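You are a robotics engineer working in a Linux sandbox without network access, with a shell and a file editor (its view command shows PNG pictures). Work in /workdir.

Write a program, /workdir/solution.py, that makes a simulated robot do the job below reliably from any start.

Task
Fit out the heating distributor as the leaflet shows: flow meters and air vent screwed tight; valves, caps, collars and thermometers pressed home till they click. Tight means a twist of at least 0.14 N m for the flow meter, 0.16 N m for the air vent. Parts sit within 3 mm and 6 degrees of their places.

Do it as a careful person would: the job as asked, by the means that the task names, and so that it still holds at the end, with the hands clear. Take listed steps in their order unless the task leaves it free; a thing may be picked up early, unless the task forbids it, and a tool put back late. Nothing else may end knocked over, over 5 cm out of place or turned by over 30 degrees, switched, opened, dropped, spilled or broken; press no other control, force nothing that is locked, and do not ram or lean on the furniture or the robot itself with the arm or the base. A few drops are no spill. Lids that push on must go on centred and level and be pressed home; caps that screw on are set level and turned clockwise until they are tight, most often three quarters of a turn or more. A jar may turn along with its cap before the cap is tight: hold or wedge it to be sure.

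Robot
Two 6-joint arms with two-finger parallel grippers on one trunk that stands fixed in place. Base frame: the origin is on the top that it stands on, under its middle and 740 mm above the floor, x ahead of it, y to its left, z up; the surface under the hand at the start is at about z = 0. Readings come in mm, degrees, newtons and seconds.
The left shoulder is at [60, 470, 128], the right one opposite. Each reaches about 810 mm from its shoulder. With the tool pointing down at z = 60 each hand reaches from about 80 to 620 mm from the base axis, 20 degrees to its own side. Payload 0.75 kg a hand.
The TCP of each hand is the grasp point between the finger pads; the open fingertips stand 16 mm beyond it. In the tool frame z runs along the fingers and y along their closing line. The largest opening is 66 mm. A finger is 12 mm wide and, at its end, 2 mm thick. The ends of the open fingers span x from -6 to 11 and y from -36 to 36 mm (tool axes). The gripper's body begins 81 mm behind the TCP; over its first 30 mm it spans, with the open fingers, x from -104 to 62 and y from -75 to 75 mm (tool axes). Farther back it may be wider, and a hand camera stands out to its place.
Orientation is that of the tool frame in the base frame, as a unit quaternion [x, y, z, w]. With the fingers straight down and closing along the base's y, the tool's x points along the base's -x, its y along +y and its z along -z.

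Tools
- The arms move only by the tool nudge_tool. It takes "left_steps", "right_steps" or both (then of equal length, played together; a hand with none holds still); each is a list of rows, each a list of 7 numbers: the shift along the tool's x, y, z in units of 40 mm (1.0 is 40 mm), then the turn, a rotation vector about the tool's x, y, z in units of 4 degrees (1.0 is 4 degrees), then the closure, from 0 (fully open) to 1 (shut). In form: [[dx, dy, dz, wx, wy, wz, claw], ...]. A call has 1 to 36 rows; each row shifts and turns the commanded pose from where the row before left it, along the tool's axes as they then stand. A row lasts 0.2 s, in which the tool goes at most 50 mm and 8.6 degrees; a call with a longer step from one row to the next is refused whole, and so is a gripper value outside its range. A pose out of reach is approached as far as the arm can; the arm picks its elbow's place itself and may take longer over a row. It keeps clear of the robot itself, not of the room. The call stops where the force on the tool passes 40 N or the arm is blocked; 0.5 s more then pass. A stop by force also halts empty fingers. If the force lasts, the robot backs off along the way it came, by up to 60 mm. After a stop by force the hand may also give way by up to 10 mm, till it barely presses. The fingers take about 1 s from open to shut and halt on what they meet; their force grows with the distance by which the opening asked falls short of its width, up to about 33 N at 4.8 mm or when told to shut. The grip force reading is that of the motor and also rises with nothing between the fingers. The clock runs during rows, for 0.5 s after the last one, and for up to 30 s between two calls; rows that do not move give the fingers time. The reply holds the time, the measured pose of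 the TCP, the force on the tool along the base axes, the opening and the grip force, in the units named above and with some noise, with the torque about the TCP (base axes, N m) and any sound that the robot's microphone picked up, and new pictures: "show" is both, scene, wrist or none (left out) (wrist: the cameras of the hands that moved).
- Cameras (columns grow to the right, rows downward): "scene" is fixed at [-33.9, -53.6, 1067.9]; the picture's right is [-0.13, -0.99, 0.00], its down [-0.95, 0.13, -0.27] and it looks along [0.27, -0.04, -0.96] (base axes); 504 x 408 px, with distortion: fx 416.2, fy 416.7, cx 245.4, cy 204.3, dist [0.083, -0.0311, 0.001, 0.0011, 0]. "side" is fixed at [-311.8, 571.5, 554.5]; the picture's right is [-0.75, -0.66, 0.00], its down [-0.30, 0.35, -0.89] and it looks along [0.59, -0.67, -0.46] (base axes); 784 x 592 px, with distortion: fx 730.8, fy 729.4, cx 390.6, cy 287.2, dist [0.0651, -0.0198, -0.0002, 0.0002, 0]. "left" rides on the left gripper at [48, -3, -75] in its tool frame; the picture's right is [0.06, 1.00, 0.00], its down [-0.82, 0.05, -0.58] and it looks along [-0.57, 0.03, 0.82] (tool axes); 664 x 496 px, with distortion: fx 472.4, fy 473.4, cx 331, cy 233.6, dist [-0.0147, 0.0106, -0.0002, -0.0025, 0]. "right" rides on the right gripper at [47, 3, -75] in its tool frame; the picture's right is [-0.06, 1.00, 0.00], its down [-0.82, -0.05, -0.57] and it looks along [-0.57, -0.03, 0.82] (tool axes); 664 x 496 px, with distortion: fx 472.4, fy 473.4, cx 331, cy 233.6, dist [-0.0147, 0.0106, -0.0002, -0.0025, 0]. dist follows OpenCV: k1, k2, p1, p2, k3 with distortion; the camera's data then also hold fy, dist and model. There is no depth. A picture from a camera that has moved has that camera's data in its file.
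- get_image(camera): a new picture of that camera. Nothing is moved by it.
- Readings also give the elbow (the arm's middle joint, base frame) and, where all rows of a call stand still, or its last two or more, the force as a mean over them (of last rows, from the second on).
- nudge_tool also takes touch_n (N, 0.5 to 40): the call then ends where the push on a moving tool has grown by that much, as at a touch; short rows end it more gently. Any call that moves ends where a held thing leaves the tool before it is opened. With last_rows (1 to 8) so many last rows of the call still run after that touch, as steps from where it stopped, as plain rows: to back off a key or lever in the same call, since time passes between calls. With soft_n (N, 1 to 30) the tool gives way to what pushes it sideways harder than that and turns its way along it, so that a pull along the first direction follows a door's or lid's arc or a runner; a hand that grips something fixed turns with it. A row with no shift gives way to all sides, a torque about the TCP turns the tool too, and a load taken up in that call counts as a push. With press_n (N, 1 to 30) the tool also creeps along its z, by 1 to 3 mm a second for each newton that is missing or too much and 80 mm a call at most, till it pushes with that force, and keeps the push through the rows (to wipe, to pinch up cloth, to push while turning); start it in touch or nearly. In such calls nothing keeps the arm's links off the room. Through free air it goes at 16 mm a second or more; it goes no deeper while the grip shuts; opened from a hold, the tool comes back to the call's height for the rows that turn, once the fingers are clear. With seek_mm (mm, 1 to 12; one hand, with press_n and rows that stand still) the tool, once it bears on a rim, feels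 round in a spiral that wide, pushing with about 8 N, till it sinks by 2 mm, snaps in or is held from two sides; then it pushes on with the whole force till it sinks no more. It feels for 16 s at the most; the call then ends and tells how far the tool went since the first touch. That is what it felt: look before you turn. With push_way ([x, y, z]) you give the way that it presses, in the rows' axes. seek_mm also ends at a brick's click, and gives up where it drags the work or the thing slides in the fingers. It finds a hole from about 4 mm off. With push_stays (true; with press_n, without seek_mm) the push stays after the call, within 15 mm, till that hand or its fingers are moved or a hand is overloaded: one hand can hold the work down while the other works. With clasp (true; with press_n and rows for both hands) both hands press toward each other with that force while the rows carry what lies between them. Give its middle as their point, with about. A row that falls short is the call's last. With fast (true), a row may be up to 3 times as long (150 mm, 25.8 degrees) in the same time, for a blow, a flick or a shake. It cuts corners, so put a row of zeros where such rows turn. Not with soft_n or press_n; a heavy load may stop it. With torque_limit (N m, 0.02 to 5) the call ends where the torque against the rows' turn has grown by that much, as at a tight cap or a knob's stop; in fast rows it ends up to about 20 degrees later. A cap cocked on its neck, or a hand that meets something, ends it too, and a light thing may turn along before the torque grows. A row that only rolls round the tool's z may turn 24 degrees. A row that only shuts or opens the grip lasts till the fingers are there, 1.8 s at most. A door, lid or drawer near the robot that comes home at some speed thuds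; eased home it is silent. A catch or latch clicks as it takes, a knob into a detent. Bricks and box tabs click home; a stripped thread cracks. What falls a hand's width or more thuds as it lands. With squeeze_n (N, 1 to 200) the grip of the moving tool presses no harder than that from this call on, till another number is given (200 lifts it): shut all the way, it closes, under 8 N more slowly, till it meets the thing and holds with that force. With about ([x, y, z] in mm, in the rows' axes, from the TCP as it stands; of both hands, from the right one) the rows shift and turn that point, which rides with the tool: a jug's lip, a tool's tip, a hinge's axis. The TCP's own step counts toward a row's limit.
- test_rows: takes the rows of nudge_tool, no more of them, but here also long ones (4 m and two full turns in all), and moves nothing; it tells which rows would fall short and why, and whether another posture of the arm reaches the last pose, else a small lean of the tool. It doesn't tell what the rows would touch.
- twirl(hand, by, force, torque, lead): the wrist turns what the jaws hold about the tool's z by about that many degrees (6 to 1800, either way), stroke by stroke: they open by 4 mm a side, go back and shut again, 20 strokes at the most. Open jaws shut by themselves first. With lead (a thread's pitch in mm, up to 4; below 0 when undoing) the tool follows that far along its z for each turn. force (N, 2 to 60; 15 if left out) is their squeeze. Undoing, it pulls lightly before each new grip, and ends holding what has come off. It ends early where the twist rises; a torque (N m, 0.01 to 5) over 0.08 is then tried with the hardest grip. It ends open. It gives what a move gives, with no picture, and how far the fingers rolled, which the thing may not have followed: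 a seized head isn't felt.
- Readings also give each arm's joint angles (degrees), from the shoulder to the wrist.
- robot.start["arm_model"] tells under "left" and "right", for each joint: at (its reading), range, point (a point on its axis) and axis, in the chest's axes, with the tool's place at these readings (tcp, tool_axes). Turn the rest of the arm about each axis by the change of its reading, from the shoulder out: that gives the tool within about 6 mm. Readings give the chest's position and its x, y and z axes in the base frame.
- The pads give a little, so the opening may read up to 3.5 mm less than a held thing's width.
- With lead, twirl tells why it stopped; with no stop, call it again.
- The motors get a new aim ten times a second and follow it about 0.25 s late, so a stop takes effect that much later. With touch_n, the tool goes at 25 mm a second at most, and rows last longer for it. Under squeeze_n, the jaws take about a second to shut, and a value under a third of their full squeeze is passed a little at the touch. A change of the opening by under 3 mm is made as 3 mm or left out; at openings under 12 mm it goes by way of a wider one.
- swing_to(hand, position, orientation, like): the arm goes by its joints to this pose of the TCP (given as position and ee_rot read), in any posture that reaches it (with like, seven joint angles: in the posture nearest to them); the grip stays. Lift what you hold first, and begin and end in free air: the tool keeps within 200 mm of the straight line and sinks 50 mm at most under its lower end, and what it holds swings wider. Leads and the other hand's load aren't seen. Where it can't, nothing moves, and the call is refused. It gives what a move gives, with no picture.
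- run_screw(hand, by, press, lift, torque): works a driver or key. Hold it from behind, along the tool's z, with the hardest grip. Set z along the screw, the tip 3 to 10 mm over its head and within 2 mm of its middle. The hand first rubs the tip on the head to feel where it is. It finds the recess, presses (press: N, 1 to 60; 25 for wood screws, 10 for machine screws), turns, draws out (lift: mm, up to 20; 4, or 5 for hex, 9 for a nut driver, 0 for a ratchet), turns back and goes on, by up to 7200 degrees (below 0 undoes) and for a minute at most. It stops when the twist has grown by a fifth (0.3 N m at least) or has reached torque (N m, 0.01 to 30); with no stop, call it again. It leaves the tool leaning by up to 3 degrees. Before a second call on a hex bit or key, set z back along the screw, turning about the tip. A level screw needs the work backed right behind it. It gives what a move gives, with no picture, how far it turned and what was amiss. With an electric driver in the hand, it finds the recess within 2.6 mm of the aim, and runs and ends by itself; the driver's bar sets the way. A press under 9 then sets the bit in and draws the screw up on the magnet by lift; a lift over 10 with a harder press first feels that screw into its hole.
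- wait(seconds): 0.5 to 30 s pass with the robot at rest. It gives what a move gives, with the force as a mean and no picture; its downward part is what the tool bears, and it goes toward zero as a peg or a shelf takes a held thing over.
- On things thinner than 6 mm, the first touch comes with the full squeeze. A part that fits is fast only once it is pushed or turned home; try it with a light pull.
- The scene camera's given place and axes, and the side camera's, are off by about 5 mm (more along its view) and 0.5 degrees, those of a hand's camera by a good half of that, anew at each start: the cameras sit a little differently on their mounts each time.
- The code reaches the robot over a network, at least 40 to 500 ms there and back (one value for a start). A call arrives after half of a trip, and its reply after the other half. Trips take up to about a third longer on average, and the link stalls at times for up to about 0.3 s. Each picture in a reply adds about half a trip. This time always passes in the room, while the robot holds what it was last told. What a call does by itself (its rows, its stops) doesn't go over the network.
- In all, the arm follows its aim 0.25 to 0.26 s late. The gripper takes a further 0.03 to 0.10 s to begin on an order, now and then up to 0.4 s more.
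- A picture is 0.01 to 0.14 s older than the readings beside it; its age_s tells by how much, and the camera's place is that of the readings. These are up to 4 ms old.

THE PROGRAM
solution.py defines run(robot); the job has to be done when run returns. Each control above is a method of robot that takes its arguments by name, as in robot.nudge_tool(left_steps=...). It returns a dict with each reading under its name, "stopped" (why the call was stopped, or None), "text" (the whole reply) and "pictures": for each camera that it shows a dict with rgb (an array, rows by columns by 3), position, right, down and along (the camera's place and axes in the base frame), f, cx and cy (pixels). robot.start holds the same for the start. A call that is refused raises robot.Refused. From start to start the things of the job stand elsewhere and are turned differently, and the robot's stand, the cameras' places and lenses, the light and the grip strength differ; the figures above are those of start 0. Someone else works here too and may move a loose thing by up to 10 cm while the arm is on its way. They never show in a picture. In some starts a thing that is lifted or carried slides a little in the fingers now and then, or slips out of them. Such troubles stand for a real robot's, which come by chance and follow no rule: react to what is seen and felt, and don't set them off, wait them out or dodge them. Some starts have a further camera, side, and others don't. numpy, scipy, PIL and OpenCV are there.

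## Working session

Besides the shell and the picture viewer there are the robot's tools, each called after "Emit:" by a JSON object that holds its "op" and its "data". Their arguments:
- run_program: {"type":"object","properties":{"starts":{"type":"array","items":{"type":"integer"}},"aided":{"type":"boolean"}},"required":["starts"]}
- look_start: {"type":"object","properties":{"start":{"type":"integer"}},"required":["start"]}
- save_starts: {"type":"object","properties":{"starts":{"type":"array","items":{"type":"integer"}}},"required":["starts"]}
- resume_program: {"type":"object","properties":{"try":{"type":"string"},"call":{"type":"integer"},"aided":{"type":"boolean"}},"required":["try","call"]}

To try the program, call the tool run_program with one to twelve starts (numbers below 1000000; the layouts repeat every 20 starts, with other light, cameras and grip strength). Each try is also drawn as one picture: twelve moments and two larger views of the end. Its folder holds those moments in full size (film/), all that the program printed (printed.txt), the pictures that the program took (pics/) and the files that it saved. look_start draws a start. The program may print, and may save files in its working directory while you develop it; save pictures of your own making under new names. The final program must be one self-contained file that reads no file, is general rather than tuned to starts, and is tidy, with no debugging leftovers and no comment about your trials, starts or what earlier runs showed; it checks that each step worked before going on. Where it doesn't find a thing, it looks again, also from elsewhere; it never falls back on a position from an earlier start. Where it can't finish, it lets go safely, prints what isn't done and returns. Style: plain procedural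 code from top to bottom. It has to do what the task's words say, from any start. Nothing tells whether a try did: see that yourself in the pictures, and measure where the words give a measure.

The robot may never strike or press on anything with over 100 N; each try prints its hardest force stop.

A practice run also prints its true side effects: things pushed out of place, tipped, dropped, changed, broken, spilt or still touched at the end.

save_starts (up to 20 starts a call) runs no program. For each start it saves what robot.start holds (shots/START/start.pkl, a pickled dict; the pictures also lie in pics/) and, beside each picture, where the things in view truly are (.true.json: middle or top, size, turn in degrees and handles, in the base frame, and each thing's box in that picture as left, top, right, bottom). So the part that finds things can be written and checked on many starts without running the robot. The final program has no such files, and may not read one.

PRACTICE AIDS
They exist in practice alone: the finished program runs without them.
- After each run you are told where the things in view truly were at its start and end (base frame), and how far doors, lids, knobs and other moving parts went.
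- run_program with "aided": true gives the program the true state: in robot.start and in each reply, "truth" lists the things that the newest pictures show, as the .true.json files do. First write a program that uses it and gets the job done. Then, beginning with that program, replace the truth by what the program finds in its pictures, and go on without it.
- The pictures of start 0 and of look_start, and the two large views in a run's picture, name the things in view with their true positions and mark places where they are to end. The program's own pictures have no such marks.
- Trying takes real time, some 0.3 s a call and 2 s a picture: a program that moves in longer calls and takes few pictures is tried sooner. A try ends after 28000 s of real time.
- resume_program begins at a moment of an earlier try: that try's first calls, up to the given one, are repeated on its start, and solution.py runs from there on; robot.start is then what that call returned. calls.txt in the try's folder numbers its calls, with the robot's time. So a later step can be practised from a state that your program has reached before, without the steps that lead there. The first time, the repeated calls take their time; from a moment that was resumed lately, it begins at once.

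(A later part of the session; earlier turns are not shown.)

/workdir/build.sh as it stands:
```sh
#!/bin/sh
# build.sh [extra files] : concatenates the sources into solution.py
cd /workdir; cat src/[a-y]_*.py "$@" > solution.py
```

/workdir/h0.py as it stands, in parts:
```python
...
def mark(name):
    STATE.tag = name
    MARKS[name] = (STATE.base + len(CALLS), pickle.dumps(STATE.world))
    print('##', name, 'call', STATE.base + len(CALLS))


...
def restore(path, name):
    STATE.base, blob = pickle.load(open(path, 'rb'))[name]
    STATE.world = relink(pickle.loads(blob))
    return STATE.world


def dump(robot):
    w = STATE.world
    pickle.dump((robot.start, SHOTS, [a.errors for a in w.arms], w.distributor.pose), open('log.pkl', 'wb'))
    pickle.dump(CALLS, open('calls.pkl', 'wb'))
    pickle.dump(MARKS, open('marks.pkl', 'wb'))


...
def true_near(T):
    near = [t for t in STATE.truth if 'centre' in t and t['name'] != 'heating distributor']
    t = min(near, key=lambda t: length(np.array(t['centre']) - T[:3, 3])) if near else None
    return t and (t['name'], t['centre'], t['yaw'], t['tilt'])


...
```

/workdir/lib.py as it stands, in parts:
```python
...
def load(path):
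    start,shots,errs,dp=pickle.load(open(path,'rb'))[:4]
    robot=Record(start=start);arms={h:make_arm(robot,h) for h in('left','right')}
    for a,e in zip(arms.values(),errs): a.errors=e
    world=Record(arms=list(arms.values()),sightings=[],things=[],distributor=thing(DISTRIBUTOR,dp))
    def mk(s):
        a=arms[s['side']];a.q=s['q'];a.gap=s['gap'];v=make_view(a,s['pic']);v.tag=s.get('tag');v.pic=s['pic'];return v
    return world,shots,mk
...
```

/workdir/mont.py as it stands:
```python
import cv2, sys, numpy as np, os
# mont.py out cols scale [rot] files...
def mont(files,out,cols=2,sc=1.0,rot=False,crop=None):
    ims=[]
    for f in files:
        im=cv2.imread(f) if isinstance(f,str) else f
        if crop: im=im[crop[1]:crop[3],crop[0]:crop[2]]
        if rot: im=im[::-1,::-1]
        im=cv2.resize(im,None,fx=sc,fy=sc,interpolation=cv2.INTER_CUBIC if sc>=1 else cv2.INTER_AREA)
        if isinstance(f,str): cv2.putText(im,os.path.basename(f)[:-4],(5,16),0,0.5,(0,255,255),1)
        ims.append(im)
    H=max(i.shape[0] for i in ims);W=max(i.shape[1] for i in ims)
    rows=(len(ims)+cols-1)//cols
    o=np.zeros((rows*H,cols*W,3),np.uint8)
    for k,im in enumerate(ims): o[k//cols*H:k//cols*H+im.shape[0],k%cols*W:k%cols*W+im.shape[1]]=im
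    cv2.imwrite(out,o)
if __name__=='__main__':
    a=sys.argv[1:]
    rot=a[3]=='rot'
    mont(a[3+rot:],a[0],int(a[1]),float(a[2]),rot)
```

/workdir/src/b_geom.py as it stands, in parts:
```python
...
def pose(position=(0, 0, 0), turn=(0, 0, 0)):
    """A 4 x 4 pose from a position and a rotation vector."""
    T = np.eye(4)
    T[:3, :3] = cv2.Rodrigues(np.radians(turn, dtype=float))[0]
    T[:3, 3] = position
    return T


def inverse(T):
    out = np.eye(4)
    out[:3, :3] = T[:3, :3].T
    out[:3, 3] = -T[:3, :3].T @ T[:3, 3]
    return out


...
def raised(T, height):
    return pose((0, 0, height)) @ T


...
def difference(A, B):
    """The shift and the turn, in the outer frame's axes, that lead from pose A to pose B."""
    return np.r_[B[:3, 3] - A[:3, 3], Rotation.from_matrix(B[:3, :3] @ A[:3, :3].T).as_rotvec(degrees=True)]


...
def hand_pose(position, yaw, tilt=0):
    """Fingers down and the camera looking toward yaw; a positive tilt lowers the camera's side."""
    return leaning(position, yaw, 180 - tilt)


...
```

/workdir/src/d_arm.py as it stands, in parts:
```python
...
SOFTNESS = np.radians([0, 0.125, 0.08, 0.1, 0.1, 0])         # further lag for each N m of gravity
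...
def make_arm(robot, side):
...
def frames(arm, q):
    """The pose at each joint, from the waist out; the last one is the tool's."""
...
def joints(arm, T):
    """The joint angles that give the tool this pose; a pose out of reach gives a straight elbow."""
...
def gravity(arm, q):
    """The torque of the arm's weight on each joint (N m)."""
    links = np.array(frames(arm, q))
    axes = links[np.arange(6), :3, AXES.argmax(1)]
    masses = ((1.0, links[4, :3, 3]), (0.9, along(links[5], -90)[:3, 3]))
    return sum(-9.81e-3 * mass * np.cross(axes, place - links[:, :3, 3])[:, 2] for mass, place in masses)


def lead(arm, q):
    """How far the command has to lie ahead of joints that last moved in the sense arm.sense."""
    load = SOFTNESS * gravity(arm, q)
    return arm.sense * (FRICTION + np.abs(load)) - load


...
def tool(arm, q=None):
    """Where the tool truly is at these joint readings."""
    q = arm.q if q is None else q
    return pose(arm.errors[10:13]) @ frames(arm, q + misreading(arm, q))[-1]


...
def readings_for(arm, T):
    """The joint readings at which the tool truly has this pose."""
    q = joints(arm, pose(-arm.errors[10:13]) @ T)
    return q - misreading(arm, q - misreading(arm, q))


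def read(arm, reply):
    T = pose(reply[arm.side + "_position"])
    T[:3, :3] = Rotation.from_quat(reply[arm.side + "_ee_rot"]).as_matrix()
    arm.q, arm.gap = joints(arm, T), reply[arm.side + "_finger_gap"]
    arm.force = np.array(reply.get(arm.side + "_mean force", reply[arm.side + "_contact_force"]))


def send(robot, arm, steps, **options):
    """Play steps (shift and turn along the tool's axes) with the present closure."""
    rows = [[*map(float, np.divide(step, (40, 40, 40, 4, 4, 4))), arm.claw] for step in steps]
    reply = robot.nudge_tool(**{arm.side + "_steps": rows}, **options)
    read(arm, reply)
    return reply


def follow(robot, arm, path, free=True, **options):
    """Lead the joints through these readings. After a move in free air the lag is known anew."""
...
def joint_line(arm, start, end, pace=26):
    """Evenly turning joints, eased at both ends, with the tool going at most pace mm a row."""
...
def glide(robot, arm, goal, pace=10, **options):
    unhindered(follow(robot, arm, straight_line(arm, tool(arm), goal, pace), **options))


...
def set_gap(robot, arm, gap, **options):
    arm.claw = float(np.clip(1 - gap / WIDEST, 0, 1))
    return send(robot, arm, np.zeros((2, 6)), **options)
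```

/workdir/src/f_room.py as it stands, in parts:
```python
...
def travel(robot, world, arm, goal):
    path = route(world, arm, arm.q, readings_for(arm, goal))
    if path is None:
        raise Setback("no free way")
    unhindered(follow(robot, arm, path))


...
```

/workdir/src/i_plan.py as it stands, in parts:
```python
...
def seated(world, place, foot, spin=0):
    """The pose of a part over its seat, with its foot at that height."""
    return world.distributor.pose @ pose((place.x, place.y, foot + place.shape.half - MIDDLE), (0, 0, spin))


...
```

View /workdir/v/a.png

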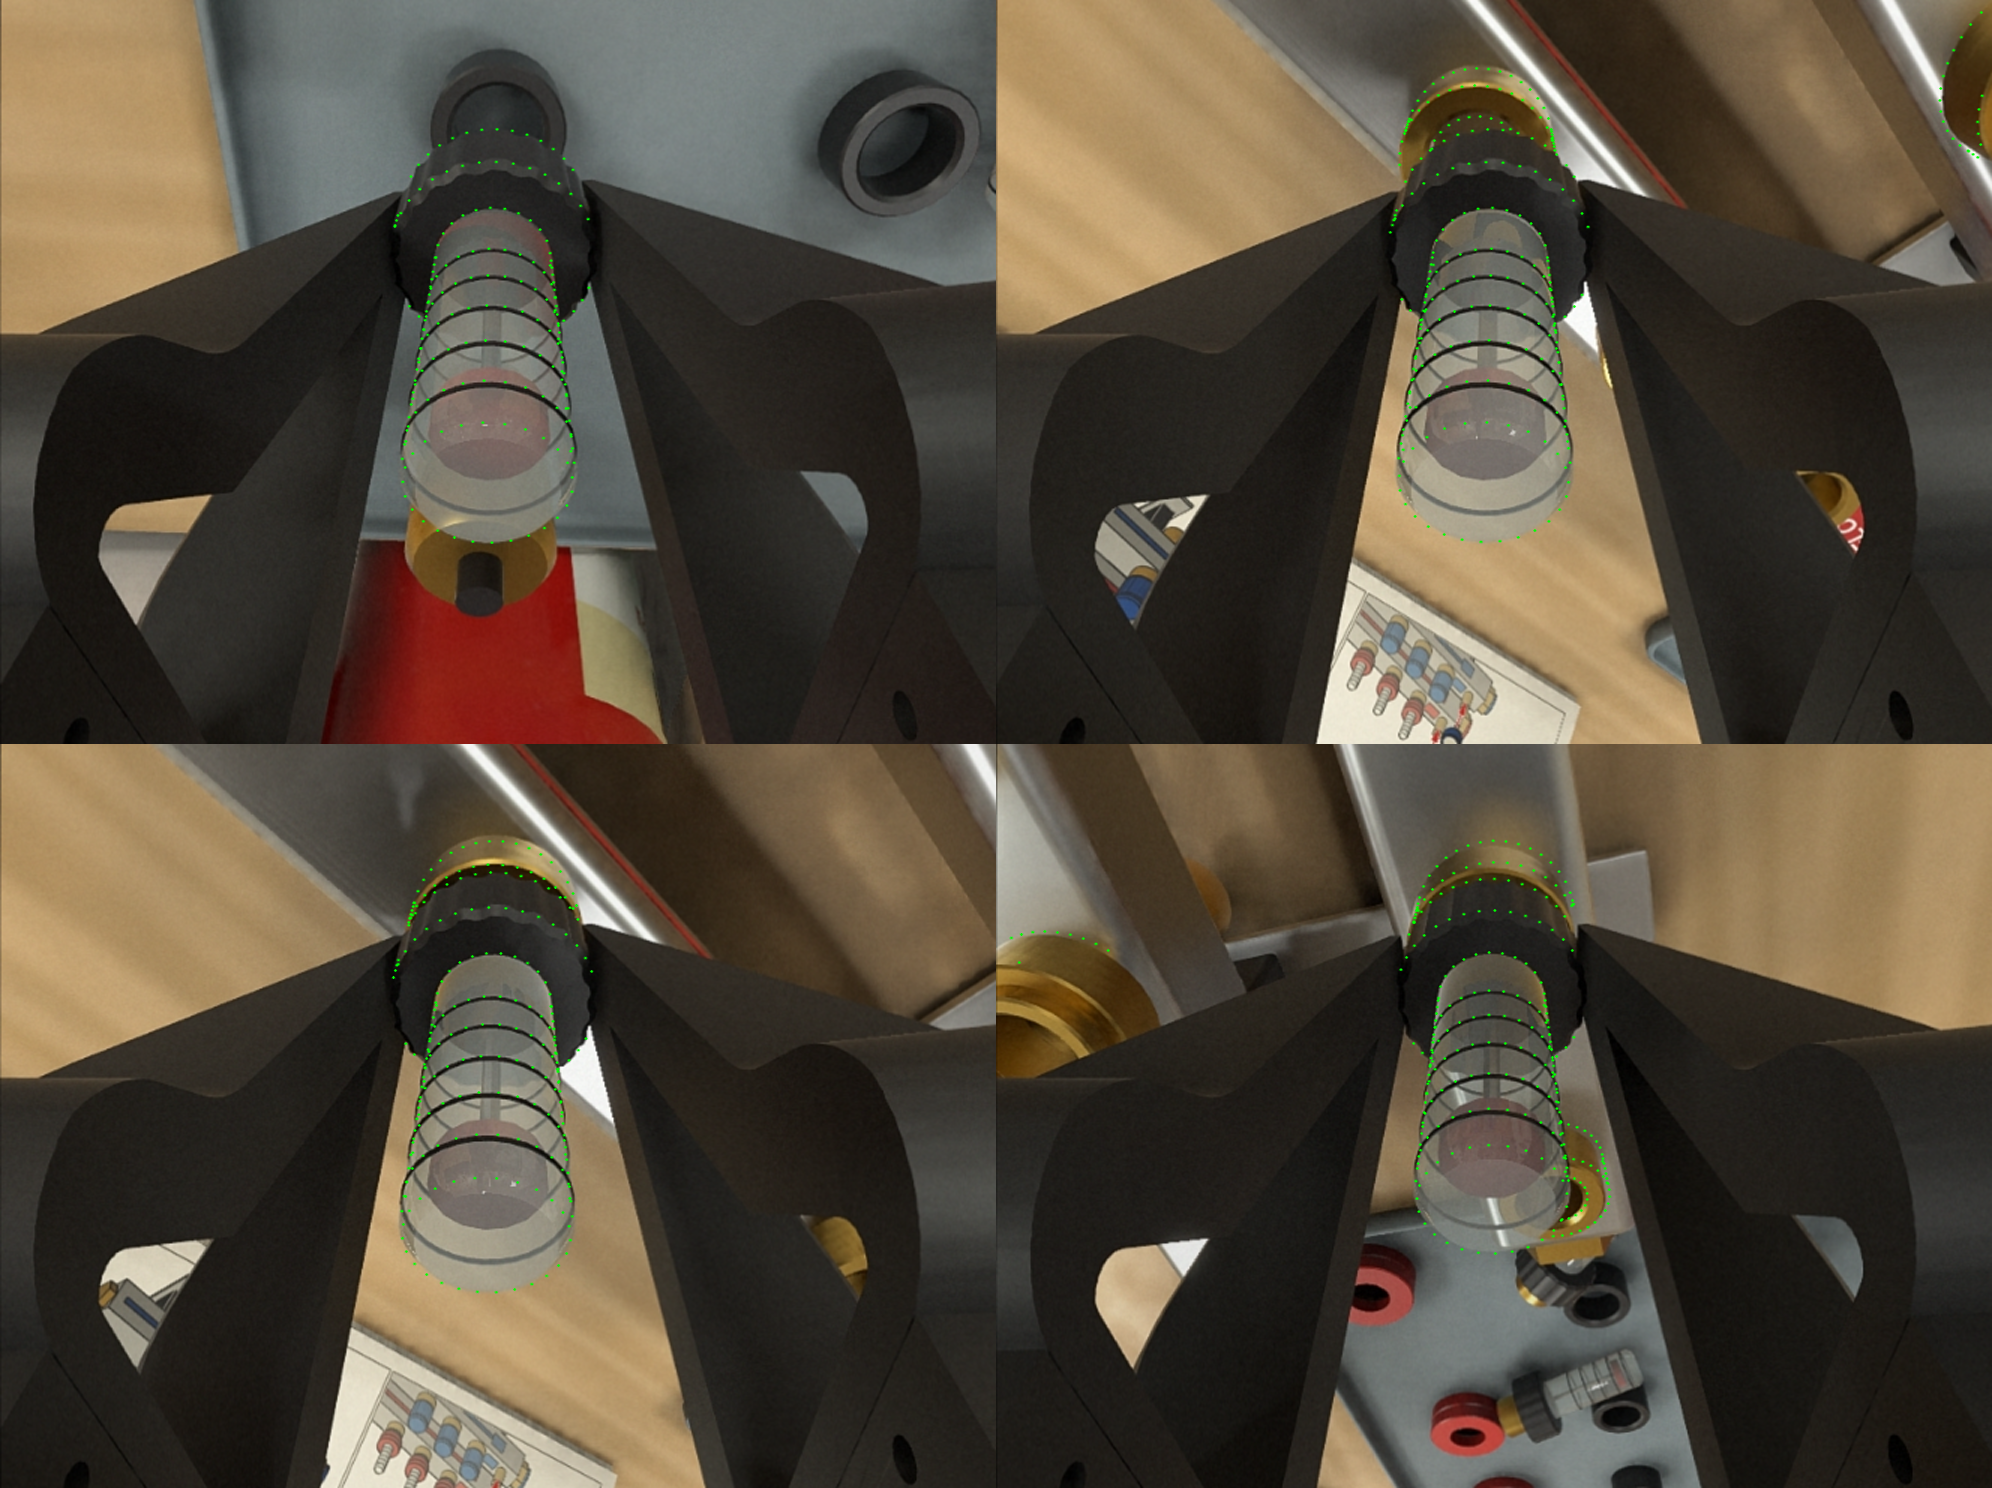

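```bash
cd /workdir && sed -n '1,/^def experiment/p' x2.py | head -n -1 > xc.py && cat > x3.py <<'EOF'


def experiment(robot):
    world = restore('/workdir/runs/009_start0/marks.pkl', 'twirl')
    arm, place = world.arms[1], world.steps[0][2]
    part = tool(arm) @ arm.held.pose
    def state(name, r):
        print(name, 't', r['time_s'], 'roll', round(np.degrees(arm.q[5])), 'off', tool(arm)[:3, 3] - part[:3, 3], 'F', arm.force, 'M', r['right_moment'], 'gap', arm.gap,
              r['stopped'], r.get('sound'), true_near(part)[1:])
    r = follow(robot, arm, [arm.q, arm.q], free=False)
    state('relaxed', r)
    state('open', set_gap(robot, arm, 34))
    arm.held = None
    mark('released')
    for stroke in range(5):
        goal = hand_pose((*seated(world, place, 0)[:2, 3], part[2, 3] - 31 + 13 + 17 - stroke), 0)
        q = readings_for(arm, goal)
        q[5] = np.radians(-160)
        goal = tool(arm, q)
        q0 = arm.q.copy(); q0[5] = q[5]
        rolls = int(abs(arm.q[5] - q[5]) / np.radians(22)) + 1
        state('back', follow(robot, arm, list(np.linspace(arm.q, q0, rolls + 1)[1:]) if stroke == -1 else joint_line(arm, arm.q, q)) if stroke == 0 else
              send(robot, arm, [(0, 0, 0, 0, 0, -np.degrees(arm.q[5] - q[5]) / rolls)] * rolls))
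        arm.aim = arm.q + lead(arm, arm.q)
        state('shut', set_gap(robot, arm, 0))
        for k in range(5):
            r = send(robot, arm, [(0, 0, 0.1, 0, 0, 20)] * 3, torque_limit=0.25)
            state(' turn', r)
            if r['stopped']:
                break
        stopped = r['stopped']
        if stopped:
            mark('tight')
            for k in range(6):
                state(' more', send(robot, arm, [(0, 0, 0, 0, 0, 3)] * 2 + [(0,) * 6] * 2))
        state('open', set_gap(robot, arm, 34, show='wrist'))
        if stopped:
            break
EOF
./build.sh k0.py h0.py xc.py x3.py
```

```text
(no output)
```

Emit:
{"op": "resume_program", "data": {"try": "009_start0", "call": 28, "aided": true}}

```text
start 0: the program ran to its end; ended at 151 s after 44 calls; force stops 0; side effects: none; picture: runs/010_start0/film.png
truly, at the start (base frame, mm): heating distributor middle [290.0, -45.0, 47.0], turned -90.0 degrees; valve insert middle [338.0, 341.0, 21.0], turned -90.0 degrees; valve cap middle [268.0, 341.0, 18.0], turned -90.0 degrees; flow meter middle [329.0, -246.0, 19.0], turned -121.0 degrees; locking collar middle [247.0, -262.0, 10.0], turned 167.0 degrees; valve insert middle [324.0, 228.0, 16.0], turned 68.0 degrees; valve cap middle [296.0, 277.0, 18.0], turned 148.0 degrees; flow meter middle [311.0, -340.0, 16.0], turned -42.0 degrees; locking collar middle [260.0, -365.0, 10.0], turned -90.0 degrees; valve insert middle [240.0, 289.0, 16.0], turned 19.0 degrees; valve cap middle [240.0, 176.0, 18.0], turned 161.0 degrees; flow meter middle [330.0, -443.0, 37.0], turned -90.0 degrees; locking collar middle [260.0, -443.0, 10.0], turned -90.0 degrees; air vent middle [400.0, -443.0, 37.0], turned -90.0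 degrees; red thermometer middle [400.0, -287.0, 23.0], turned -90.0 degrees; blue thermometer middle [407.0, 263.0, 23.0], turned -90.0 degrees
truly, at the end (base frame, mm): heating distributor middle [293.0, -44.0, 47.0], turned -88.0 degrees; valve insert middle [338.0, 341.0, 21.0], turned -90.0 degrees; valve cap middle [268.0, 341.0, 18.0], turned -90.0 degrees; flow meter middle [329.0, -246.0, 19.0], turned -112.0 degrees; locking collar middle [247.0, -262.0, 10.0], turned 167.0 degrees; valve insert middle [324.0, 228.0, 16.0], turned 68.0 degrees; valve cap middle [296.0, 277.0, 18.0], turned 148.0 degrees; flow meter middle [311.0, -340.0, 16.0], turned -42.0 degrees; locking collar middle [260.0, -365.0, 10.0], turned -90.0 degrees; valve insert middle [240.0, 289.0, 16.0], turned 19.0 degrees; valve cap middle [240.0, 176.0, 18.0], turned 161.0 degrees; flow meter middle [335.0, -105.0, 105.0], turned -145.0 degrees; locking collar middle [260.0, -443.0, 10.0], turned -90.0 degrees; air vent middle [400.0, -443.0, 37.0], turned -90.0 degrees; red thermometer middle [400.0, -287.0, 23.0], turned -90.0 degrees; blue thermometer middle [407.0, 263.0, 23.0], turned -90.0 degrees
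4 2.62] F [-1.63 -3.80 -2.02] M [0.36, -0.12, -0.03] gap 25.5 None None ([331.0, -107.0, 107.0], 138.0, 0)
 turn t 122.5 roll -101 off [3.17 -1.63 2.32] F [-2.70 -6.00 -0.50] M [0.05, -0.19, 0.09] gap 25.5 None None ([331.0, -107.0, 106.0], 79.0, 0)
 turn t 124.2 roll -40 off [2.35 -2.37 1.80] F [-0.50 -1.20 1.00] M [-0.03, -0.29, 0.1] gap 25.5 None None ([332.0, -107.0, 106.0], 19.0, 0)
 turn t 125.8 roll 20 off [0.96 -1.39 1.40] F [-3.50 -2.90 0.70] M [-0.67, -0.02, 0.08] gap 25.5 None None ([332.0, -107.0, 106.0], -41.0, 0)
 turn t 127.3 roll 79 off [0.52 0.19 1.51] F [1.10 2.30 -0.20] M [-0.65, 0.2, 0.08] gap 25.5 None None ([332.0, -107.0, 105.0], -101.0, 0)
 turn t 128.9 roll 138 off [1.45 3.23 1.28] F [0.00 -0.20 -0.30] M [-0.05, 0.08, 0.38] gap 25.1 None None ([332.0, -107.0, 105.0], -146.0, 0)
open t 130.8 roll 140 off [2.43 2.42 1.63] F [1.44 2.55 -3.14] M [0.3, -0.12, 0.05] gap 34.0 None None ([332.0, -108.0, 105.0], -146.0, 0)
back t 134.7 roll -159 off [2.47 1.04 2.44] F [2.70 5.30 0.40] M [-0.29, 0.11, -0.04] gap 34.0 None None ([332.0, -108.0, 105.0], -146.0, 0)
shut t 136.1 roll -160 off [3.54 0.04 2.51] F [2.85 2.53 0.16] M [-0.09, 0.12, -0.01] gap 25.5 None None ([332.0, -107.0, 105.0], -146.0, 0)
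 turn t 138.3 roll -107 off [14.10 -7.72 2.64] F [-4.40 -5.90 0.20] M [0.26, -0.26, 0.05] gap 6.7 stopped in row 3 (right hand): the held thing left the tool; the commanded pose is now the measured one None ([329.0, -109.0, 105.0], -147.0, 0)
## tight call 65
 more t 140.0 roll -102 off [14.14 -9.40 2.63] F [-1.84 -3.70 1.75] M [0.23, -0.14, 0.27] gap 6.3 None None ([329.0, -109.0, 105.0], -147.0, 0)
 more t 141.7 roll -96 off [13.77 -11.16 2.66] F [-3.96 -8.43 -0.35] M [0.34, -0.25, 0.32] gap 5.7 None None ([329.0, -109.0, 105.0], -147.0, 0)
 more t 143.4 roll -90 off [14.43 -12.56 2.53] F [-4.05 -8.09 2.47] M [0.2, -0.3, 0.46] gap 5.3 None None ([330.0, -108.0, 105.0], -147.0, 0)
 more t 145.1 roll -84 off [15.63 -13.62 2.55] F [-3.85 -9.41 1.70] M [0.21, -0.21, 0.42] gap 4.9 None None ([332.0, -107.0, 105.0], -146.0, 0)
 more t 146.8 roll -78 off [16.40 -14.42 2.63] F [-0.74 -6.57 4.32] M [-0.02, -0.01, 0.37] gap 4.4 None None ([333.0, -106.0, 105.0], -145.0, 0)
 more t 148.5 roll -72 off [17.40 -15.02 2.81] F [-2.98 -9.82 2.47] M [0.19, -0.19, 0.35] gap 3.2 None None ([335.0, -105.0, 105.0], -145.0, 0)
open t 150.6 roll -71 off [15.18 -9.17 2.66] F [-0.20 -3.10 1.86] M [-0.3, 0.05, 0.0] gap 34.4 None None ([335.0, -105.0, 105.0], -145.0, 0)
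```

```bash
cd /workdir; cut -c1-220 runs/010_start0/printed.txt | head -34; ls runs/010_start0/pics
```

```text
relaxed t 67.4 roll 5 off [2.12 2.65 -5.65] F [1.60 4.50 10.10] M [-0.42, 0.21, 0.05] gap 25.5 None None ([329.0, -107.0, 111.0], -49.0, 0)
open t 69.0 roll 5 off [2.23 2.01 -7.49] F [2.55 3.88 6.12] M [-0.16, 0.15, 0.01] gap 34.4 None None ([329.0, -107.0, 111.0], -49.0, 0)
## released call 30
back t 75.5 roll -160 off [0.69 0.14 0.28] F [-1.60 -0.30 -7.80] M [0.14, -0.1, -0.02] gap 34.4 None None ([329.0, -107.0, 111.0], -47.0, 0)
shut t 77.0 roll -160 off [0.89 0.35 1.20] F [-1.61 -1.81 -3.44] M [0.22, -0.24, 0.01] gap 25.3 None None ([329.0, -107.0, 111.0], -47.0, 0)
 turn t 78.5 roll -101 off [1.24 -1.05 1.57] F [3.60 4.50 -0.10] M [0.15, -0.13, 0.07] gap 25.3 None None ([330.0, -107.0, 111.0], -106.0, 0)
 turn t 80.0 roll -41 off [0.43 -1.55 0.77] F [0.10 1.70 0.60] M [-0.12, -0.09, 0.11] gap 25.3 None None ([330.0, -107.0, 111.0], -166.0, 0)
 turn t 81.5 roll 19 off [-0.55 -0.83 0.32] F [-1.30 -0.70 -4.20] M [-0.47, 0.06, 0.07] gap 25.3 None None ([330.0, -106.0, 110.0], 134.0, 0)
 turn t 83.2 roll 80 off [-1.31 0.33 0.20] F [2.30 5.00 0.20] M [-0.54, 0.17, 0.08] gap 25.3 None None ([330.0, -107.0, 110.0], 74.0, 0)
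 turn t 84.7 roll 139 off [-0.28 0.73 -0.01] F [0.10 3.10 -1.60] M [-0.33, 0.03, 0.06] gap 25.3 None None ([330.0, -107.0, 110.0], 14.0, 0)
open t 86.2 roll 140 off [0.81 0.31 0.45] F [-0.20 0.84 -5.70] M [0.14, -0.18, -0.03] gap 34.4 None None ([329.0, -107.0, 110.0], 14.0, 0)
back t 90.1 roll -160 off [1.43 0.90 1.82] F [4.70 8.70 -2.00] M [-0.27, 0.11, 0.0] gap 34.4 None None ([329.0, -107.0, 110.0], 14.0, 0)
shut t 91.8 roll -160 off [2.23 0.69 1.80] F [4.07 5.22 -0.92] M [-0.15, 0.06, 0.0] gap 25.3 None None ([329.0, -107.0, 110.0], 14.0, 0)
 turn t 93.5 roll -101 off [2.44 -2.27 1.61] F [-0.70 -3.70 -0.10] M [0.06, -0.17, 0.1] gap 25.3 None None ([330.0, -107.0, 109.0], -45.0, 0)
 turn t 95.1 roll -41 off [1.62 -2.84 1.24] F [0.50 -0.60 0.10] M [-0.27, 0.06, 0.12] gap 25.3 None None ([331.0, -106.0, 109.0], -105.0, 0)
 turn t 96.6 roll 19 off [0.17 -1.03 1.09] F [-2.40 -1.10 -0.20] M [-0.6, 0.07, 0.05] gap 25.3 None None ([332.0, -106.0, 109.0], -164.0, 0)
 turn t 98.2 roll 79 off [-0.33 1.91 0.97] F [-1.20 0.10 -3.30] M [-0.12, -0.04, 0.05] gap 25.3 None None ([332.0, -106.0, 108.0], 136.0, 0)
 turn t 99.7 roll 139 off [0.56 1.78 0.83] F [1.30 4.40 -1.40] M [-0.26, -0.04, 0.05] gap 25.3 None None ([331.0, -108.0, 108.0], 76.0, 0)
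open t 101.2 roll 140 off [0.95 1.39 1.03] F [0.49 1.17 -4.87] M [0.22, -0.11, 0.05] gap 34.4 None None ([330.0, -107.0, 108.0], 76.0, 0)
back t 105.2 roll -159 off [1.93 0.47 2.07] F [4.10 6.00 -0.40] M [-0.17, 0.23, -0.07] gap 34.4 None None ([330.0, -107.0, 108.0], 76.0, 0)
shut t 106.7 roll -159 off [2.61 0.27 2.46] F [3.00 3.40 -0.83] M [-0.17, 0.1, 0.01] gap 25.5 None None ([330.0, -107.0, 108.0], 77.0, 0)
 turn t 108.2 roll -101 off [2.85 -2.09 2.08] F [-1.70 -4.30 -0.70] M [0.05, -0.2, 0.06] gap 25.5 None None ([331.0, -108.0, 108.0], 18.0, 0)
 turn t 109.7 roll -41 off [1.72 -2.95 1.82] F [-1.40 -1.10 -0.30] M [-0.29, -0.11, 0.07] gap 25.5 None None ([331.0, -107.0, 108.0], -42.0, 0)
 turn t 111.2 roll 19 off [0.36 -1.57 1.43] F [0.20 0.40 0.20] M [-0.73, 0.12, 0.0] gap 25.5 None None ([332.0, -107.0, 107.0], -102.0, 0)
 turn t 112.7 roll 79 off [0.23 0.63 1.47] F [-1.10 -1.00 -1.50] M [-0.53, 0.13, 0.03] gap 25.5 None None ([332.0, -107.0, 107.0], -161.0, 0)
 turn t 114.2 roll 139 off [1.37 1.37 1.20] F [0.60 1.70 -1.10] M [-0.24, -0.11, 0.02] gap 25.5 None None ([331.0, -107.0, 107.0], 138.0, 0)
open t 115.7 roll 140 off [1.37 1.36 1.28] F [3.17 5.16 -1.57] M [-0.19, 0.15, 0.0] gap 34.6 None None ([331.0, -107.0, 107.0], 138.0, 0)
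back t 119.6 roll -159 off [2.16 1.08 2.19] F [0.90 1.20 -2.40] M [0.04, 0.05, -0.03] gap 34.6 None None ([331.0, -107.0, 107.0], 138.0, 0)
shut t 121.1 roll -159 off [3.13 0.14 2.62] F [-1.63 -3.80 -2.02] M [0.36, -0.12, -0.03] gap 25.5 None None ([331.0, -107.0, 107.0], 138.0, 0)
 turn t 122.5 roll -101 off [3.17 -1.63 2.32] F [-2.70 -6.00 -0.50] M [0.05, -0.19, 0.09] gap 25.5 None None ([331.0, -107.0, 106.0], 79.0, 0)
 turn t 124.2 roll -40 off [2.35 -2.37 1.80] F [-0.50 -1.20 1.00] M [-0.03, -0.29, 0.1] gap 25.5 None None ([332.0, -107.0, 106.0], 19.0, 0)
 turn t 125.8 roll 20 off [0.96 -1.39 1.40] F [-3.50 -2.90 0.70] M [-0.67, -0.02, 0.08] gap 25.5 None None ([332.0, -107.0, 106.0], -41.0, 0)
 turn t 127.3 roll 79 off [0.52 0.19 1.51] F [1.10 2.30 -0.20] M [-0.65, 0.2, 0.08] gap 25.5 None None ([332.0, -107.0, 105.0], -101.0, 0)
 turn t 128.9 roll 138 off [1.45 3.23 1.28] F [0.00 -0.20 -0.30] M [-0.05, 0.08, 0.38] gap 25.1 None None ([332.0, -107.0, 105.0], -146.0, 0)
040_right.json
040_right.png
052_right.json
052_right.png
062_right.json
062_right.png
072_right.json
072_right.png
082_right.json
082_right.png
094_right.json
094_right.png
```

```bash
cd /workdir && cat > t9.py <<'EOF'
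from lib import *
run=sys.argv[1]
C=pickle.load(open(run+'/calls.pkl','rb'))
start=pickle.load(open('shots/0/start.pkl','rb'));arm=make_arm(Record(start=start),'right')
cmd=frames(arm,arm.q)[-1]
for k,c in enumerate(C):
    rows=c['args'].get('right_steps')
    if not rows: continue
    for r in rows: cmd=cmd@pose(np.array(r[:3])*40,np.array(r[3:6])*4)
    q0=arm.q;read(arm,c['reply']);qc=joints(arm,cmd)
    print(k+1,len(rows),'dq',np.degrees(arm.q-q0),'cmd-q',np.degrees(qc-arm.q),'g',np.degrees(SOFTNESS*gravity(arm,arm.q))[1:5],'F',arm.force)
EOF
python3 t9.py runs/009_start0
```

```text
2 25 dq [-58.48 -40.64  55.22  -4.44 -16.93 -61.08] cmd-q [  0.93   0.72  -0.13  -0.89   0.21   0.86] g [  0.54   0.45   0.01   0.00] F [ -0.50  -0.60   3.10]
3 2 dq [  0.00   0.06   0.01   0.00   0.05   0.00] cmd-q [  0.93   0.66  -0.14  -0.89   0.16   0.86] g [  0.54   0.45   0.01   0.00] F [ -1.77  -1.16   1.99]
4 12 dq [  6.73  14.36  18.13   0.61 -33.57  -4.14] cmd-q [  0.26   0.58   0.07  -1.09   0.10   0.50] g [  0.62   0.39   0.00   0.00] F [ -2.20   1.20   3.30]
5 2 dq [ -0.10   0.07   0.00   0.14   0.03  -0.18] cmd-q [  0.37   0.51   0.07  -1.23   0.07   0.68] g [  0.62   0.39   0.00   0.00] F [ -1.82   0.60   4.34]
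6 10 dq [ -0.55   4.56   1.20  -1.09  -4.23   4.53] cmd-q [  0.14   0.36   0.21  -1.25  -0.10   1.04] g [  0.64   0.36   0.01   0.00] F [  3.80   0.90   6.30]
7 8 dq [  0.00  -0.31   0.05   0.55  -0.12  -0.34] cmd-q [  0.45   0.48   0.28  -1.68  -0.17   1.67] g [  0.64   0.36   0.00   0.00] F [  2.90   1.90   5.20]
8 8 dq [  0.44  -0.03   0.21  -0.50  -0.45   0.88] cmd-q [  0.32   0.64   0.14  -1.60   0.21   1.42] g [  0.64   0.36   0.01   0.00] F [  2.40   1.30   6.50]
9 8 dq [ -0.09   0.35  -0.33  -0.06   0.67  -0.07] cmd-q [  0.27   0.43   0.34  -1.47  -0.08   1.24] g [  0.64   0.36   0.01   0.00] F [  1.00  -0.10   6.60]
10 5 dq [ -0.14   3.15   2.29   0.22  -5.60  -0.39] cmd-q [  0.22   0.54   0.39  -1.53  -0.39   1.38] g [  0.64   0.33   0.00   0.00] F [  1.70   0.50   6.70]
11 2 dq [  0.10   0.18   0.17  -0.20  -0.45   0.26] cmd-q [  0.12   0.36   0.22  -1.33   0.06   1.12] g [  0.64   0.33   0.00   0.00] F [  4.17   0.06   7.46]
12 7 dq [  0.02  -5.08  -3.29  -0.02   8.40   0.07] cmd-q [  0.41  -1.17  -0.70  -1.25   0.55   1.05] g [  0.64   0.37   0.01   0.00] F [  0.10  -1.90 -10.30]
13 2 dq [ -0.01  -0.13  -0.18   0.02   0.31  -0.04] cmd-q [  0.42  -1.03  -0.52  -1.26   0.24   1.08] g [  0.64   0.37   0.01   0.00] F [  0.74  -0.67  -8.80]
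14 28 dq [ 47.94  28.26 -49.02   0.19  20.46   3.27] cmd-q [  0.12   0.80  -0.63  -0.12   0.04   0.24] g [  1.07   0.44   0.01   0.00] F [-10.00 -14.00  -2.70]
15 2 dq [  0.01   0.09  -0.13   0.00   0.05   0.00] cmd-q [  0.11   0.71  -0.50  -0.13  -0.01   0.24] g [  1.07   0.44   0.01   0.00] F [ -8.30 -13.48  -2.32]
16 8 dq [ -0.50   0.41   1.36   0.07  -2.20   1.68] cmd-q [  0.26   0.66   0.40  -0.40  -0.14   0.37] g [  1.07   0.44   0.01   0.00] F [  2.00   2.20   6.00]
17 8 dq [  0.17  -0.15   0.14  -0.15   0.25   0.35] cmd-q [  0.23   0.66   0.32  -0.29  -0.16   0.14] g [  1.07   0.44   0.01   0.00] F [ -0.50  -1.60   4.40]
18 8 dq [ -0.05   0.05  -0.20   0.21   0.01  -0.52] cmd-q [  0.25   0.62   0.44  -0.40  -0.20   0.43] g [  1.07   0.44   0.01   0.00] F [  2.90   3.00   5.50]
19 8 dq [ -0.13  -0.11   0.00  -0.10   0.18   0.40] cmd-q [  0.40   0.69   0.56  -0.41  -0.41   0.32] g [  1.07   0.44   0.01   0.00] F [  2.50   2.10   6.20]
20 4 dq [  0.28   0.18   0.79  -0.15  -1.16  -0.00] cmd-q [  0.26   0.77   0.37  -0.27  -0.14   0.22] g [  1.07   0.43   0.01   0.00] F [  2.90   3.50   5.20]
21 2 dq [ -0.15   0.34   0.10   0.08  -0.10  -0.10] cmd-q [  0.07   0.53   0.50  -0.14  -0.38   0.33] g [  1.07   0.43   0.01   0.00] F [ -1.80  -1.10   3.60]
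22 2 dq [  0.06   0.09   0.22  -0.01  -0.30   0.19] cmd-q [  0.35   0.55   0.51  -0.13  -0.42   0.14] g [  1.07   0.43   0.01   0.00] F [  2.20  -0.40   8.60]
23 2 dq [ -0.03  -0.23   0.37   0.08  -0.45  -0.03] cmd-q [  0.04   0.89   0.37  -0.21  -0.30   0.18] g [  1.06   0.43   0.01   0.00] F [  0.70   2.70   8.70]
24 2 dq [  0.02   0.10  -0.16  -0.04   0.22   0.02] cmd-q [  0.02   0.90   0.76  -0.39  -0.86   0.17] g [  1.07   0.43   0.01   0.00] F [  0.20   1.10  12.40]
25 2 dq [ -0.02  -0.10   0.17   0.04  -0.24  -0.02] cmd-q [  0.04   1.11   0.80  -0.22  -0.96   0.19] g [  1.06   0.43   0.01   0.00] F [  4.10   8.00  18.90]
26 2 dq [  0.07  -0.13   0.19  -0.13  -0.26   0.12] cmd-q [ -0.03   1.35   0.83  -0.30  -1.03   0.08] g [  1.06   0.43   0.01   0.00] F [  3.30   6.10  18.90]
27 2 dq [ -0.02  -0.10   0.16   0.04  -0.22  -0.02] cmd-q [ -0.01   1.57   0.88  -0.13  -1.15   0.10] g [  1.06   0.43   0.01   0.00] F [ -0.30   0.30  20.40]
28 2 dq [  0.00   0.00   0.00   0.00   0.00   0.00] cmd-q [ -0.01   1.57   0.88  -0.13  -1.15   0.10] g [  1.06   0.43   0.01   0.00] F [ -0.69   0.20  20.40]
30 2 dq [ -0.14  -0.81   0.01   0.36   1.52 147.12] cmd-q [  0.13   2.38   0.88  -0.50  -2.66 -147.01] g [  1.05   0.43   0.01   0.00] F [  4.44   4.21  -0.24]
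32 2 dq [ -0.20   2.92   3.02   1.22  -5.40  17.49] cmd-q [  0.33  -0.54  -2.14  -1.72   2.74 -164.51] g [  1.06   0.42   0.00   0.00] F [ -3.41  -1.25   1.73]
```

```bash
cd /workdir && cat > x4.py <<'EOF'


def experiment(robot):
    world = restore('/workdir/runs/010_start0/marks.pkl', 'released')
    arm = world.arms[1]
    read(arm, robot.start)
    arm.sense = np.zeros(6); arm.aim = arm.q + lead(arm, arm.q); arm.claw = 1 - 34 / 66
    glide(robot, arm, raised(tool(arm), 70))
    def raw(cs):
        steps, command = [], frames(arm, arm.aim)[-1]
        for c in cs:
            f = frames(arm, c)[-1]
            steps.append(difference(np.eye(4), inverse(command) @ f)); command = f
        arm.aim = cs[-1]
        return send(robot, arm, steps)
    out = []
    for at in ((325, -105, 180), (350, 30, 180)):
        travel(robot, world, arm, hand_pose(at, 50))
        c0, q0, T0 = arm.aim.copy(), arm.q.copy(), tool(arm)
        way = np.radians([1, 1, 1, 1, -1, 1])
        def log(tag, c):
            out.append((at, tag, np.degrees(c - c0), np.degrees(arm.q - q0), tool(arm)[:3, 3] - T0[:3, 3], arm.force))
        for k in list(range(0, 8)) + list(range(8, -8, -1)) + list(range(-8, 5)):
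            c = c0 + way * np.array([.07, .14, .14, .1, .1, .1]) * k
            raw([c]); log('stair', c)
        for name, shares in (('quick', [-.5, -1, -1, -.5, -.25, 0, 0]), ('slow', [-.5, -1, -1, -.7, -.5, -.35, -.25, -.17, -.1, -.05, 0, 0]),
                             ('wave', [1, 1, -.8, -.8, .6, .6, -.45, -.45, .3, .3, -.15, -.15, 0, 0])):
            for k in range(5):
                raw([c0 + way * np.array([.7, 1.4, 1.4, 1, 1, 1]) * s for s in shares]); log(name, c0)
    pickle.dump(out, open('out.pkl', 'wb'))
EOF
./build.sh k0.py h0.py xc.py x4.py
```

```text
(no output)
```

Emit:
{"op": "resume_program", "data": {"try": "010_start0", "call": 30}}

```text
start 0: the program ran to its end; ended at 253 s after 107 calls; force stops 0; side effects: none; picture: runs/011_start0/film.png
truly, at the start (base frame, mm): heating distributor middle [290.0, -45.0, 47.0], turned -90.0 degrees; valve insert middle [338.0, 341.0, 21.0], turned -90.0 degrees; valve cap middle [268.0, 341.0, 18.0], turned -90.0 degrees; flow meter middle [329.0, -246.0, 19.0], turned -121.0 degrees; locking collar middle [247.0, -262.0, 10.0], turned 167.0 degrees; valve insert middle [324.0, 228.0, 16.0], turned 68.0 degrees; valve cap middle [296.0, 277.0, 18.0], turned 148.0 degrees; flow meter middle [311.0, -340.0, 16.0], turned -42.0 degrees; locking collar middle [260.0, -365.0, 10.0], turned -90.0 degrees; valve insert middle [240.0, 289.0, 16.0], turned 19.0 degrees; valve cap middle [240.0, 176.0, 18.0], turned 161.0 degrees; flow meter middle [330.0, -443.0, 37.0], turned -90.0 degrees; locking collar middle [260.0, -443.0, 10.0], turned -90.0 degrees; air vent middle [400.0, -443.0, 37.0], turned -90.0 degrees; red thermometer middle [400.0, -287.0, 23.0],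 turned -90.0 degrees; blue thermometer middle [407.0, 263.0, 23.0], turned -90.0 degrees
truly, at the end (base frame, mm): heating distributor middle [289.0, -45.0, 47.0], turned -90.0 degrees; valve insert middle [338.0, 341.0, 21.0], turned -90.0 degrees; valve cap middle [268.0, 341.0, 18.0], turned -90.0 degrees; flow meter middle [329.0, -246.0, 19.0], turned -112.0 degrees; locking collar middle [247.0, -262.0, 10.0], turned 167.0 degrees; valve insert middle [324.0, 228.0, 16.0], turned 68.0 degrees; valve cap middle [296.0, 277.0, 18.0], turned 148.0 degrees; flow meter middle [311.0, -340.0, 16.0], turned -42.0 degrees; locking collar middle [260.0, -365.0, 10.0], turned -90.0 degrees; valve insert middle [240.0, 289.0, 16.0], turned 19.0 degrees; valve cap middle [240.0, 176.0, 18.0], turned 161.0 degrees; flow meter middle [329.0, -107.0, 111.0], turned -49.0 degrees; locking collar middle [260.0, -443.0, 10.0], turned -90.0 degrees; air vent middle [400.0, -443.0, 37.0], turned -90.0 degrees; red thermometer middle [400.0, -287.0, 23.0], turned -90.0 degrees; blue thermometer middle [407.0, 263.0, 23.0], turned -90.0 degrees
```

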